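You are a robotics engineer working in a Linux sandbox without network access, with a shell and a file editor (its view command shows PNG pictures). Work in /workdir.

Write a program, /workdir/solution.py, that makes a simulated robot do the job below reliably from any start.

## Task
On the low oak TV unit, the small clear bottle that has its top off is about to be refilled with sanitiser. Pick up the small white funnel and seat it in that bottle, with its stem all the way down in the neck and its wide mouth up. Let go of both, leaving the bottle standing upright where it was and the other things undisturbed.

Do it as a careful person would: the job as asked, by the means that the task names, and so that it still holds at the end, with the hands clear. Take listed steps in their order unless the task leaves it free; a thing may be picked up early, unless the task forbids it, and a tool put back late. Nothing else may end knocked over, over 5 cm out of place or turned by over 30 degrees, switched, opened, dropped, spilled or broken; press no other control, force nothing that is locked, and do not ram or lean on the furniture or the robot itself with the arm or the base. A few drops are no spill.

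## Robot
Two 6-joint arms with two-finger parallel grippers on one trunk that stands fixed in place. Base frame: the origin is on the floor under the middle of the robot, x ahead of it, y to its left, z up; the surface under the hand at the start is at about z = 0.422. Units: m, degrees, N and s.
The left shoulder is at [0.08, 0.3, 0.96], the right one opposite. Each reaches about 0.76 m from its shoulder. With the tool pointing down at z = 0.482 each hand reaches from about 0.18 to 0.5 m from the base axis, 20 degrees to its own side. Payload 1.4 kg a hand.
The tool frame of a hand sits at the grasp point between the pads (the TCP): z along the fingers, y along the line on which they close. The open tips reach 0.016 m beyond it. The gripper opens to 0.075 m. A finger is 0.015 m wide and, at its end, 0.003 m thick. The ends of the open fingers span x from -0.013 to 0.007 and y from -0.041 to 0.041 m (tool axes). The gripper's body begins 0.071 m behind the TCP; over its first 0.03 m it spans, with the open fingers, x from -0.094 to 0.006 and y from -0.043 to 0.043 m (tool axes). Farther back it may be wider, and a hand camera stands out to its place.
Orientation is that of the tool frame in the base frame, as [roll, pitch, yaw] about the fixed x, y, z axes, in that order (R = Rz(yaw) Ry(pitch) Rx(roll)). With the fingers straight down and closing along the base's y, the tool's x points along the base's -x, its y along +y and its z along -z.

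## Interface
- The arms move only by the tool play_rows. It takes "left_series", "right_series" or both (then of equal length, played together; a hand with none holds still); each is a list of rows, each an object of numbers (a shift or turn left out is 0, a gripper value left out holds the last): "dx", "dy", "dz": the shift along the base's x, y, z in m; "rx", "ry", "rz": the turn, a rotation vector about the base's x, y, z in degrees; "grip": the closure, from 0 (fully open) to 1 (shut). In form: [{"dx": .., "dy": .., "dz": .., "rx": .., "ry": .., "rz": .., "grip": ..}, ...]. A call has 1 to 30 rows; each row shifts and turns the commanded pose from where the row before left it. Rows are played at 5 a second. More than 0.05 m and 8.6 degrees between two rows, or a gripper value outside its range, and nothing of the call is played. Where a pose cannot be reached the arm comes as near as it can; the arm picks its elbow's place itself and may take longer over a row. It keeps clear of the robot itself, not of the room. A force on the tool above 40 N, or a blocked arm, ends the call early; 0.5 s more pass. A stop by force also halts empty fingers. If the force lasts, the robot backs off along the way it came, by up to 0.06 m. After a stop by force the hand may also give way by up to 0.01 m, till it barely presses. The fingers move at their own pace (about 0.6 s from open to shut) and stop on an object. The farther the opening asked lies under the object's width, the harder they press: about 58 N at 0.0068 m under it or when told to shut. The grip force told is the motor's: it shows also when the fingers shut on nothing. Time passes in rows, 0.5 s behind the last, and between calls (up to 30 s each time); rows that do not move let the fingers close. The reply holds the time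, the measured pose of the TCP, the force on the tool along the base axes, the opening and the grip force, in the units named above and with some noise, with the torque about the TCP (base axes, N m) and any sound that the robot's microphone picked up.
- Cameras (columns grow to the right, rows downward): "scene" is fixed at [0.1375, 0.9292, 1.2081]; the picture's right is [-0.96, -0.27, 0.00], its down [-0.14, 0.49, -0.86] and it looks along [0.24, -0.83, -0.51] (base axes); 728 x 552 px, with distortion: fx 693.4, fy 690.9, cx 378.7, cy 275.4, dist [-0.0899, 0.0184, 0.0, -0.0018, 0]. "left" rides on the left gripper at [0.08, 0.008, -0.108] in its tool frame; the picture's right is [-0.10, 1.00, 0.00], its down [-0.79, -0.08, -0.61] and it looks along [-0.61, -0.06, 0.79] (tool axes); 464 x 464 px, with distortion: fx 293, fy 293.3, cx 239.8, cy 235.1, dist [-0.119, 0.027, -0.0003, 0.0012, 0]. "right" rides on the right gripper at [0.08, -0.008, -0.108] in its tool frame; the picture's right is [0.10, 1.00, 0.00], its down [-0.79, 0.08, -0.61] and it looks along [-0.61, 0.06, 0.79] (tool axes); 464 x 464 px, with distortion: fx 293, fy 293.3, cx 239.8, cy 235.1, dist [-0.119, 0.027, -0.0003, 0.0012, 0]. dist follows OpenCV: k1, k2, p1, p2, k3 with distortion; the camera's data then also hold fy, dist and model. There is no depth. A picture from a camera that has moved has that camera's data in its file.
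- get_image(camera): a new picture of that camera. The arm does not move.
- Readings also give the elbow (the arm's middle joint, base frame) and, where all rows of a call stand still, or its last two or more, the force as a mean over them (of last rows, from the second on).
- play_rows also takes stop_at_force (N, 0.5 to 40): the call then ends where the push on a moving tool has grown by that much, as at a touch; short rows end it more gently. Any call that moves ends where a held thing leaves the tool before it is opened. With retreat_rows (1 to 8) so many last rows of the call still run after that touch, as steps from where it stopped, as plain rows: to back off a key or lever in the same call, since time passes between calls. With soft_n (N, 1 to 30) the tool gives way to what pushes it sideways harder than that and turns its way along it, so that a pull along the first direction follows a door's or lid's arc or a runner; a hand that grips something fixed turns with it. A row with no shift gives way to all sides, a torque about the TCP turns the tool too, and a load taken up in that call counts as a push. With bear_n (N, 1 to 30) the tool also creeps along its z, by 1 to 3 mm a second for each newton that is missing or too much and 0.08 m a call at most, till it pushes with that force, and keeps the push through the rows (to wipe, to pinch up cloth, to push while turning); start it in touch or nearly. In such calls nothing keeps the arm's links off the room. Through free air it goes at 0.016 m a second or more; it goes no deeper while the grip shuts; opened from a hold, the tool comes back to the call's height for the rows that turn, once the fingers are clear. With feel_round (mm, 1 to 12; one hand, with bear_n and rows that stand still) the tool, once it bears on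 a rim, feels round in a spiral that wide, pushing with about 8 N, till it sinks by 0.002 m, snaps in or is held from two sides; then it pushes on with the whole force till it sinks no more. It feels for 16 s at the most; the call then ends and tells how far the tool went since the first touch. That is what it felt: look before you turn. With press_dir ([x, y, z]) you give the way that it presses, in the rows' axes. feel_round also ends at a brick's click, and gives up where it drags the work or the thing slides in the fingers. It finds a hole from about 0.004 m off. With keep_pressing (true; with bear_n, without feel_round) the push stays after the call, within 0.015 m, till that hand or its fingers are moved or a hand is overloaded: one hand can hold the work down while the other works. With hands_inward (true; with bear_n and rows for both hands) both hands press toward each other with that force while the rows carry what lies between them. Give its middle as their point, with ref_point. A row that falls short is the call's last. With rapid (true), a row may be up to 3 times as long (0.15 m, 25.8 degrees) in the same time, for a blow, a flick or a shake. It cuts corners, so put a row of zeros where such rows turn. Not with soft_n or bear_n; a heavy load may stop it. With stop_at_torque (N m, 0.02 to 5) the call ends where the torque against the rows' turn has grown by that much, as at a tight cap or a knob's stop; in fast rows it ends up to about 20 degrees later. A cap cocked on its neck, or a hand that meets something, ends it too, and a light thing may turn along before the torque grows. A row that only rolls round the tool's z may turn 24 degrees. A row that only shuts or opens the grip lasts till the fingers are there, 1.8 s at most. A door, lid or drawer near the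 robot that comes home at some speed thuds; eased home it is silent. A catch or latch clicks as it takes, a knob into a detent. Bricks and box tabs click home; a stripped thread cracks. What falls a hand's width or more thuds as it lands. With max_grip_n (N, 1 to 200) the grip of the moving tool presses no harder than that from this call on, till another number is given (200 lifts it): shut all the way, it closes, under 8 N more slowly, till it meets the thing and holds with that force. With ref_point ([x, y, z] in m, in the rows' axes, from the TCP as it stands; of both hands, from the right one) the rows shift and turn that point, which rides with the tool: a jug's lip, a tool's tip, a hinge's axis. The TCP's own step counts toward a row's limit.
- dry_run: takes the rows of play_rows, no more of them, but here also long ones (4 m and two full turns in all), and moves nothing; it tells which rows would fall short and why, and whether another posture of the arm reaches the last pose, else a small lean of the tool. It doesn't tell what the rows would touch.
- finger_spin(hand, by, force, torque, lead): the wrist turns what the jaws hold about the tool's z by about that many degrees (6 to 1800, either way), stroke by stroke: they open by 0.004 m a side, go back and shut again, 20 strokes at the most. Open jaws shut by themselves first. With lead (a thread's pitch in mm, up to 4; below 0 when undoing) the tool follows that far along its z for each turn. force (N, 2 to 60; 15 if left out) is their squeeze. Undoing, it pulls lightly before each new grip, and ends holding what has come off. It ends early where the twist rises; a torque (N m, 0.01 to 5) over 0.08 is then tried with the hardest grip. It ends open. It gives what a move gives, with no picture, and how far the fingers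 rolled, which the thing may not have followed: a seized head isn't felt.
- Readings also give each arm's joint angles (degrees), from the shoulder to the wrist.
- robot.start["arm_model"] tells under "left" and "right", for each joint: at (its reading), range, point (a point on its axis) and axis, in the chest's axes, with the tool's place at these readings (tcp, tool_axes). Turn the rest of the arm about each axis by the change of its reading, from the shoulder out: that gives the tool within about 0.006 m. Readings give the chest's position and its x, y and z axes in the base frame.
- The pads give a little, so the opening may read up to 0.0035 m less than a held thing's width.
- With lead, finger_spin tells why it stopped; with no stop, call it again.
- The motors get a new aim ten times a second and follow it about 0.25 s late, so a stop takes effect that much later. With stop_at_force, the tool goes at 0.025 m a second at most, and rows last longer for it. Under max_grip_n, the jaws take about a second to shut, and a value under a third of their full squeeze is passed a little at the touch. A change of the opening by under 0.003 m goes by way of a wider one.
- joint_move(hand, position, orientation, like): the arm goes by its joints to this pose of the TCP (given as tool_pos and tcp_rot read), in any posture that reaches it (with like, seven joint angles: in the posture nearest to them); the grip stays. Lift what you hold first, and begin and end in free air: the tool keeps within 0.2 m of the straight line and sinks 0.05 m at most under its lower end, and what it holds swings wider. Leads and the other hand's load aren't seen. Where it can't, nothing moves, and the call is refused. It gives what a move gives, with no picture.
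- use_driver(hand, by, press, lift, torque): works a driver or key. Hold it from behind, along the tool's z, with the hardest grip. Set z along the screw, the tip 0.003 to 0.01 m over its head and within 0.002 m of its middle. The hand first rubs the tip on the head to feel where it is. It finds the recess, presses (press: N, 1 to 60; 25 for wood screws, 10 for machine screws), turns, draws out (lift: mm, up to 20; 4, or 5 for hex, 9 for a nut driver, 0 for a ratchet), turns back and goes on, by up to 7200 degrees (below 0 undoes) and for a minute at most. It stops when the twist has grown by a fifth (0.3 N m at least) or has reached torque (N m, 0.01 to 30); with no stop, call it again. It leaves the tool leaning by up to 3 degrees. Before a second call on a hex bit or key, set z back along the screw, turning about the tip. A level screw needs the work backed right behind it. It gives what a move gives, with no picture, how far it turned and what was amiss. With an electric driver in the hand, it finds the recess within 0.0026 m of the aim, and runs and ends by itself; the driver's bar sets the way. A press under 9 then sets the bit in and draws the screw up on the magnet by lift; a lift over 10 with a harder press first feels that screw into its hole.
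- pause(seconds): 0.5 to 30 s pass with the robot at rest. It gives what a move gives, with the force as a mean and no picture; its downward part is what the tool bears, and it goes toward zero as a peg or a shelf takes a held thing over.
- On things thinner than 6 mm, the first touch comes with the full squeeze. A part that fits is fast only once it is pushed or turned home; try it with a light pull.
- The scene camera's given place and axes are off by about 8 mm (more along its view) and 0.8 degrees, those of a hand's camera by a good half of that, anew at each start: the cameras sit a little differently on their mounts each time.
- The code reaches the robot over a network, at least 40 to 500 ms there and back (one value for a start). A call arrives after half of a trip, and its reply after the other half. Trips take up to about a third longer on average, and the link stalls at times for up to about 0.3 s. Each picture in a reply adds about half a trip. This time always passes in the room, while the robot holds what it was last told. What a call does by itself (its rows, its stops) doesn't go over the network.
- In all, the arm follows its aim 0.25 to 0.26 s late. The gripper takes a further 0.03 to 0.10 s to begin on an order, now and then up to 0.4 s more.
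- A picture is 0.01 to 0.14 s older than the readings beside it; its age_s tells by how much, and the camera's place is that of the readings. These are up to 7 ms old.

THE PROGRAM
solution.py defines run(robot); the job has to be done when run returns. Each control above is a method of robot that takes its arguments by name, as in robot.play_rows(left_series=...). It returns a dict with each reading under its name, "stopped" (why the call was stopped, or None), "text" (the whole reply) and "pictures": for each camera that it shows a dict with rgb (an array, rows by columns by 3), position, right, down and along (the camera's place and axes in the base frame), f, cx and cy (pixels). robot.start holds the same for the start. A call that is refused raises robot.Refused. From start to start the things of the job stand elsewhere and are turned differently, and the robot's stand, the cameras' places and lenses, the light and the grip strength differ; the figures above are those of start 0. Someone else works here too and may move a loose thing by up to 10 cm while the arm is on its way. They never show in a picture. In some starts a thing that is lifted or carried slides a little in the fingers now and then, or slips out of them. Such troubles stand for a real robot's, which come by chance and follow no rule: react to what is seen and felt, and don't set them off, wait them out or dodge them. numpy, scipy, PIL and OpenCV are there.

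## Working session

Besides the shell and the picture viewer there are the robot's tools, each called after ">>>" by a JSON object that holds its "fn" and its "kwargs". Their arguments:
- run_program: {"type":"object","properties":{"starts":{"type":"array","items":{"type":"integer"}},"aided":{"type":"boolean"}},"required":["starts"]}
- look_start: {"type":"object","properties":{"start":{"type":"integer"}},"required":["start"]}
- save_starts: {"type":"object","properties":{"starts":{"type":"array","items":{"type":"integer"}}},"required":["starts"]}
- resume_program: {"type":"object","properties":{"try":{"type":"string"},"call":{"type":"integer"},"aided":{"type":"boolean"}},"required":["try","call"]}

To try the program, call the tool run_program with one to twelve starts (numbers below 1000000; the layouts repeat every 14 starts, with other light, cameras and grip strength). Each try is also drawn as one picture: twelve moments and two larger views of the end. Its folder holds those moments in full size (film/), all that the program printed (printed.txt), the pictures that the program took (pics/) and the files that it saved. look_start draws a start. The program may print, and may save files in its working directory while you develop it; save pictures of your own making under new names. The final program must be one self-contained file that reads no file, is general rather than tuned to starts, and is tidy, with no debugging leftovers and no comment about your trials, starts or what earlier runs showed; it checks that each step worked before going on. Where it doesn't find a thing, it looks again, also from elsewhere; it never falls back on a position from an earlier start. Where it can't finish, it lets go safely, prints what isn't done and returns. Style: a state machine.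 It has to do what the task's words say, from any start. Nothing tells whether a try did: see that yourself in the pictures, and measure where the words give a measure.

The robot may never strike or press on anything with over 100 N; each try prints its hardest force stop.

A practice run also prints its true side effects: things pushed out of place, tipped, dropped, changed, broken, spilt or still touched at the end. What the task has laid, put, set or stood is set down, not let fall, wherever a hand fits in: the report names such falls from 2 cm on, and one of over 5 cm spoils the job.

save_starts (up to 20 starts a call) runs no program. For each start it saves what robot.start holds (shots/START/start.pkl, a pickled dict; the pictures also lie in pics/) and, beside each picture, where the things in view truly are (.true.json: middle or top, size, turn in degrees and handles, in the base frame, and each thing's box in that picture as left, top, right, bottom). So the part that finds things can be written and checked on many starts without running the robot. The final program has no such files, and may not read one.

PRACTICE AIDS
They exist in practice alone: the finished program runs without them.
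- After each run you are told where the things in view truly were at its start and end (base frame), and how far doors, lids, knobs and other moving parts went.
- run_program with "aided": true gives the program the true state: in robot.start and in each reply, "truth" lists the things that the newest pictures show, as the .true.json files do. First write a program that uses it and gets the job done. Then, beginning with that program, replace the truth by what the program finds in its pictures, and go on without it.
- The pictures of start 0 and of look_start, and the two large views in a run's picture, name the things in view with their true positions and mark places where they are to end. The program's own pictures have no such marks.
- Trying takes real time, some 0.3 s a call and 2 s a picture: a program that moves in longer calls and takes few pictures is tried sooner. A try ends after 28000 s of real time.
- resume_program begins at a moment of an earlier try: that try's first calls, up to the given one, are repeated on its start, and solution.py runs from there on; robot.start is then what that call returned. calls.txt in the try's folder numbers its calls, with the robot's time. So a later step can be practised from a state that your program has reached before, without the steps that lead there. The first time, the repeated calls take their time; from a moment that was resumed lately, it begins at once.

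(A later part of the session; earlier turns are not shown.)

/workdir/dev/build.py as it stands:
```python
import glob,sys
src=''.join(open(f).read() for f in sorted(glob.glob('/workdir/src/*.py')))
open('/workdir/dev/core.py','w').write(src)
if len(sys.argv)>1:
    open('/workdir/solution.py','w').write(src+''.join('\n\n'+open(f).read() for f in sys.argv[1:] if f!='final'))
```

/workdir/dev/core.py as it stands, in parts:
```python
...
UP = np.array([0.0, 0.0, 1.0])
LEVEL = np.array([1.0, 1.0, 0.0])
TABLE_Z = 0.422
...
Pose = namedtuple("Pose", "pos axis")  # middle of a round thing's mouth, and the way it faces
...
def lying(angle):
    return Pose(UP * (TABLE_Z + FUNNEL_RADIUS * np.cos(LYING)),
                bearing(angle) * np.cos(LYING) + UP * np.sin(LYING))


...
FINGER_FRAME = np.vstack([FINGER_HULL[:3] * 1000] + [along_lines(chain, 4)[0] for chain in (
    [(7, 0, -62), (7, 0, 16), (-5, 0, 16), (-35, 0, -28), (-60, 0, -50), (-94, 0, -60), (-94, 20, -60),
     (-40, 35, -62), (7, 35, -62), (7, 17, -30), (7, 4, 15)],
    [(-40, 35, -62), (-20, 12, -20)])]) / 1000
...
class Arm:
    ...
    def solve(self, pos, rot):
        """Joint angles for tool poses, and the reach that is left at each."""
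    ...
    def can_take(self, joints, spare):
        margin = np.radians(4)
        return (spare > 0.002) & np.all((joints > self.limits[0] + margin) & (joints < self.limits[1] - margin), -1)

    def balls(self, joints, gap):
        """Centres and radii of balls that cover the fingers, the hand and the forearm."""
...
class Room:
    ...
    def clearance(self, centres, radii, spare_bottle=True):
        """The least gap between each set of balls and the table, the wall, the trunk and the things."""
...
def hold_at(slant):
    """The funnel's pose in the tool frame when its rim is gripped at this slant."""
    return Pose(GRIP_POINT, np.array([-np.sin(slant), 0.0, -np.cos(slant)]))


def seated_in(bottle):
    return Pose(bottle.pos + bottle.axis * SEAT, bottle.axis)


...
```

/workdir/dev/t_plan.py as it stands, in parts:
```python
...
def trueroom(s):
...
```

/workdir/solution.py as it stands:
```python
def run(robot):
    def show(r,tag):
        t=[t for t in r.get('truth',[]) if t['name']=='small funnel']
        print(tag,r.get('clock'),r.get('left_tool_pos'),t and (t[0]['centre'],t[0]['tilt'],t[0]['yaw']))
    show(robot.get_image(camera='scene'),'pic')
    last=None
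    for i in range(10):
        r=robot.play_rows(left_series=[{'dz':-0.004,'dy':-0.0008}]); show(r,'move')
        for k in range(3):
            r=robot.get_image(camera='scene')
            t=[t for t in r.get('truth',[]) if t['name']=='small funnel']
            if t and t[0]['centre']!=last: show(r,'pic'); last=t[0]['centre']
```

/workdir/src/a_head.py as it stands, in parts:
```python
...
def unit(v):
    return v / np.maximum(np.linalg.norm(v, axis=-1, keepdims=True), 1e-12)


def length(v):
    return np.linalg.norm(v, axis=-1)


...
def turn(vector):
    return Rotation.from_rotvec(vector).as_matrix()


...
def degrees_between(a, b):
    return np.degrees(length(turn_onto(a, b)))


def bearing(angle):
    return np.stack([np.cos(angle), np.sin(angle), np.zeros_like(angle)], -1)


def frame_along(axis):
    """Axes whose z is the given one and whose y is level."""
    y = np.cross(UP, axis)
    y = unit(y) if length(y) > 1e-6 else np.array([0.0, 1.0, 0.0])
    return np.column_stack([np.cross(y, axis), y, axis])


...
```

```bash
cd /workdir; python3 dev/build.py; cd dev; cat > t_lying.py <<'E'
from t_plan import *
rng=np.random.default_rng(0)
SP=np.radians(np.arange(0,360,4.))
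def feas(room,arm,F,gap,g,tmin):
    best=[]
    for sl in np.radians(np.arange(-60,150,7.)):
        hold=Pose(np.array([-.002,0,g]),hold_at(sl).axis)
        rots=frame_along(F.axis)@turn(SP[:,None]*UP)@frame_along(hold.axis).T; pos=F.pos-rots@hold.pos
        j,sp=arm.solve(pos,rots); ok=arm.can_take(j,sp-.005)&(rots[:,2,2]<0)
        if not ok.any(): continue
        C,Rr=arm.balls(j[ok],gap); tz=(C[...,2]-Rr-TABLE_Z); n=2*len(FINGER_FRAME)
        good=(tz[:,:n].min(1)>tmin)&(tz[:,n:].min(1)>.01)&(room.clearance(C,Rr)>.008)
        for r,s_ in zip(rots[ok][good],sp[ok][good]): best.append((np.degrees(sl),abs(np.degrees(np.arcsin(r[2,1]))),s_))
    return np.array(best).reshape(-1,3)
def cases(per=25):
    for s in range(14):
        room,arms=trueroom(s); aw,w=room.wall; k=0; F0=room.funnel.pos*LEVEL
        while k<per:
            p=F0+bearing(rng.uniform(0,6.28))*rng.uniform(.05,.1)
            if p@aw<w-.345 or min(length((p-q)*LEVEL) for q in [t.top for t in room.posts]+[room.bottle.pos])<.05: continue
            k+=1; L=lying(rng.uniform(0,6.28)); yield s,room,arms,Pose(L.pos+p,L.axis)
if __name__=='__main__':
    print(trueroom(0)[1][0].links*1000,trueroom(0)[1][0].wrist*1000)
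    out=[]
    for s,room,arms,F in cases():
        d=min(length((F.pos-a.base)*LEVEL) for a in arms); row=[s,d]
        for gap,g,tm in((.075,.003,.004),(.058,.008,.003),(.054,.011,0.)):
            b=np.vstack([feas(room,a,F,gap,g,tm) for a in arms]); row+=[len(b)>0,((b[:,0]>10)&(b[:,0]<62)).any()]
        out.append(row)
    out=np.array(out,float); np.set_printoptions(precision=2)
    print('all',out[:,2:].mean(0))
    for lo in np.arange(.3,.68,.03):
        m=(out[:,1]>lo)&(out[:,1]<=lo+.03)
        if m.any(): print('%.2f'%lo,m.sum(),out[m,2:].mean(0))
E
python3 t_lying.py
```

```text
[ 20.  264.  252.3  74. ] [ -44.     0.  -166.3]
all [0.44 0.1  0.62 0.21 0.73 0.31]
0.36 5 [1.  0.8 1.  0.8 1.  1. ]
0.39 10 [0.8 0.4 1.  0.7 1.  0.8]
0.42 38 [0.97 0.45 1.   0.63 1.   0.68]
0.45 58 [0.67 0.14 0.83 0.29 0.88 0.47]
0.48 66 [0.62 0.02 0.94 0.23 0.95 0.41]
0.51 59 [0.39 0.   0.78 0.12 0.97 0.2 ]
0.54 46 [0.04 0.   0.17 0.   0.67 0.11]
0.57 48 [0. 0. 0. 0. 0. 0.]
0.60 16 [0. 0. 0. 0. 0. 0.]
0.63 4 [0. 0. 0. 0. 0. 0.]
```

```bash
cd /workdir/dev; cat > t_lying2.py <<'E'
from t_lying import *
def holdB(gam,sig,kap=np.radians(32)):
    g=np.array([np.sin(gam),0,np.cos(gam)]); n=np.array([0,sig,0.])
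    return Pose(np.array([-.002,0,.005])-.0235*(np.cos(kap)*n-np.sin(kap)*g),-np.cos(kap)*g-np.sin(kap)*n)
HB=[holdB(np.radians(g),s) for g in(-20,0,18,36,55) for s in(1,-1)]
HA=[Pose(np.array([-.002,0,.008]),hold_at(sl).axis) for sl in np.radians(np.arange(-60,150,7.))]
def ok(room,arm,hold,F,gap,tmin=.003):
    rots=frame_along(F.axis)@turn(SP[:,None]*UP)@frame_along(hold.axis).T; pos=F.pos-rots@hold.pos
    j,sp=arm.solve(pos,rots); ok=arm.can_take(j,sp-.005)&(rots[:,2,2]<0)
    if not ok.any(): return False
    C,Rr=arm.balls(j[ok],gap); tz=(C[...,2]-Rr-TABLE_Z); n=2*len(FINGER_FRAME)
    return ((tz[:,:n].min(1)>tmin)&(tz[:,n:].min(1)>.01)&(room.clearance(C,Rr,spare_bottle=F.pos[2]<.5)>.008)).any()
if __name__=='__main__':
    out=[];cache={};bad=[]
    for s,room,arms,F in cases(30):
        if s not in cache:
            G=seated_in(room.bottle); cache[s]=(np.array([[ok(room,a,h,G,.058) for h in HA] for a in arms]),np.array([[ok(room,a,h,G,.016) for h in HB] for a in arms]))
            print(s,cache[s][0].sum(1),cache[s][1].astype(int).tolist(),'standing',[[int(ok(room,a,h,room.funnel,.016)) for h in HB] for a in arms])
        A=np.array([[ok(room,a,h,F,.058) for h in HA] for a in arms]);B=np.array([[ok(room,a,h,F,.016) for h in HB] for a in arms])
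        d,a=min(((length((F.pos-a.base)*LEVEL),a) for a in arms),key=lambda x:x[0])
        beta=degrees_between(unit((F.pos-a.base)*LEVEL),unit(F.axis*LEVEL))
        out.append([s,d,beta,A.any(),B.any(),A.any()|B.any(),(A&cache[s][0]).any(),(B&cache[s][1]).any(),(A&cache[s][0]).any()|(B&cache[s][1]).any()])
    out=np.array(out,float); np.set_printoptions(precision=2)
    print('A B any | directA directB direct',out[:,3:].mean(0))
    for lo in np.arange(.39,.66,.03):
        m=(out[:,1]>lo)&(out[:,1]<=lo+.03)
        if m.any(): print('%.2f'%lo,m.sum(),out[m,3:].mean(0))
    for lo in range(0,180,30):
        m=(out[:,2]>lo)&(out[:,2]<=lo+30)&(out[:,1]<.58); print(lo,m.sum(),out[m,3:].mean(0))
E
python3 t_lying2.py
```

```text
0 [15 18] [[1, 1, 1, 1, 1, 1, 1, 1, 1, 1], [1, 0, 1, 0, 1, 0, 1, 1, 1, 1]] standing [[1, 1, 1, 1, 1, 1, 1, 1, 1, 1], [0, 0, 0, 0, 0, 0, 0, 0, 0, 0]]
1 [19 21] [[1, 1, 1, 1, 1, 1, 1, 1, 1, 1], [1, 1, 1, 1, 1, 1, 1, 1, 1, 1]] standing [[1, 1, 1, 1, 1, 1, 1, 1, 1, 1], [1, 0, 1, 1, 1, 1, 1, 1, 0, 1]]
2 [0 5] [[0, 0, 0, 0, 0, 0, 0, 0, 0, 0], [1, 0, 1, 1, 1, 1, 1, 1, 1, 1]] standing [[1, 1, 1, 1, 1, 1, 1, 1, 1, 1], [0, 0, 0, 0, 0, 0, 0, 0, 0, 0]]
3 [21 16] [[1, 1, 1, 1, 1, 1, 1, 1, 1, 1], [1, 1, 1, 1, 1, 1, 1, 1, 1, 1]] standing [[0, 1, 0, 1, 1, 1, 1, 1, 0, 0], [1, 0, 1, 0, 0, 0, 0, 0, 0, 1]]
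4 [17 21] [[1, 1, 1, 1, 1, 1, 1, 1, 1, 1], [1, 0, 1, 0, 1, 0, 1, 0, 1, 1]] standing [[1, 1, 1, 1, 1, 1, 1, 1, 1, 1], [0, 0, 0, 0, 0, 0, 0, 0, 0, 0]]
5 [ 4 16] [[0, 0, 1, 1, 0, 1, 0, 1, 0, 1], [1, 1, 1, 1, 1, 0, 0, 1, 0, 1]] standing [[1, 1, 1, 1, 1, 1, 1, 1, 1, 1], [1, 1, 1, 1, 1, 1, 1, 1, 1, 1]]
6 [11 18] [[1, 1, 1, 1, 1, 1, 1, 1, 1, 1], [1, 1, 1, 0, 1, 0, 1, 0, 1, 0]] standing [[1, 1, 1, 1, 1, 1, 1, 1, 1, 1], [1, 1, 1, 1, 1, 1, 1, 1, 1, 1]]
7 [17 11] [[1, 1, 1, 1, 1, 1, 1, 1, 1, 1], [1, 0, 1, 1, 1, 1, 1, 1, 1, 1]] standing [[1, 1, 1, 1, 1, 1, 1, 1, 1, 1], [0, 0, 0, 0, 0, 0, 0, 0, 0, 0]]
8 [ 3 13] [[0, 0, 0, 0, 0, 1, 0, 1, 0, 1], [1, 1, 1, 1, 1, 1, 0, 1, 0, 1]] standing [[1, 1, 1, 1, 1, 1, 1, 1, 1, 1], [1, 0, 1, 1, 1, 1, 1, 1, 1, 1]]
9 [21  8] [[1, 1, 1, 1, 1, 1, 1, 1, 1, 1], [1, 1, 1, 1, 1, 1, 1, 1, 1, 1]] standing [[1, 0, 1, 1, 1, 1, 1, 1, 1, 1], [0, 0, 0, 0, 0, 0, 0, 0, 0, 0]]
10 [5 9] [[1, 1, 1, 1, 1, 1, 1, 1, 1, 1], [1, 0, 1, 0, 1, 0, 1, 0, 1, 0]] standing [[1, 1, 1, 1, 1, 1, 1, 1, 1, 1], [0, 0, 0, 0, 0, 0, 0, 0, 0, 0]]
11 [0 4] [[0, 0, 0, 0, 0, 0, 0, 0, 0, 0], [0, 0, 1, 0, 1, 0, 0, 0, 1, 0]] standing [[1, 1, 1, 1, 1, 1, 1, 1, 1, 1], [1, 1, 1, 1, 1, 1, 1, 1, 1, 1]]
12 [21 16] [[1, 1, 1, 1, 1, 1, 1, 1, 1, 1], [1, 1, 1, 1, 1, 1, 1, 1, 1, 0]] standing [[1, 1, 1, 1, 1, 1, 1, 1, 1, 1], [1, 0, 1, 0, 1, 1, 1, 1, 1, 0]]
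13 [0 1] [[0, 0, 0, 0, 0, 0, 0, 0, 0, 0], [1, 0, 1, 0, 1, 1, 0, 1, 0, 1]] standing [[1, 1, 1, 1, 1, 1, 1, 1, 1, 1], [1, 1, 1, 1, 1, 1, 1, 1, 1, 1]]
A B any | directA directB direct [0.66 0.53 0.75 0.35 0.44 0.49]
0.39 13 [0.85 0.77 0.92 0.77 0.62 0.85]
0.42 40 [0.9  0.68 0.93 0.62 0.68 0.72]
0.45 68 [0.94 0.74 0.97 0.63 0.63 0.74]
0.48 81 [0.94 0.67 0.98 0.48 0.56 0.65]
0.51 82 [0.83 0.6  0.91 0.29 0.43 0.46]
0.54 55 [0.31 0.44 0.67 0.05 0.33 0.33]
0.57 50 [0.   0.04 0.04 0.   0.04 0.04]
0.60 21 [0. 0. 0. 0. 0. 0.]
0.63 4 [0. 0. 0. 0. 0. 0.]
0 57 [0.86 0.23 0.86 0.3  0.23 0.37]
30 56 [0.79 0.32 0.84 0.2  0.25 0.3 ]
60 63 [0.81 0.59 0.86 0.38 0.48 0.51]
90 65 [0.69 0.77 0.86 0.58 0.63 0.72]
120 54 [0.7  0.81 0.87 0.48 0.65 0.69]
150 65 [0.78 0.92 0.94 0.51 0.78 0.82]
```

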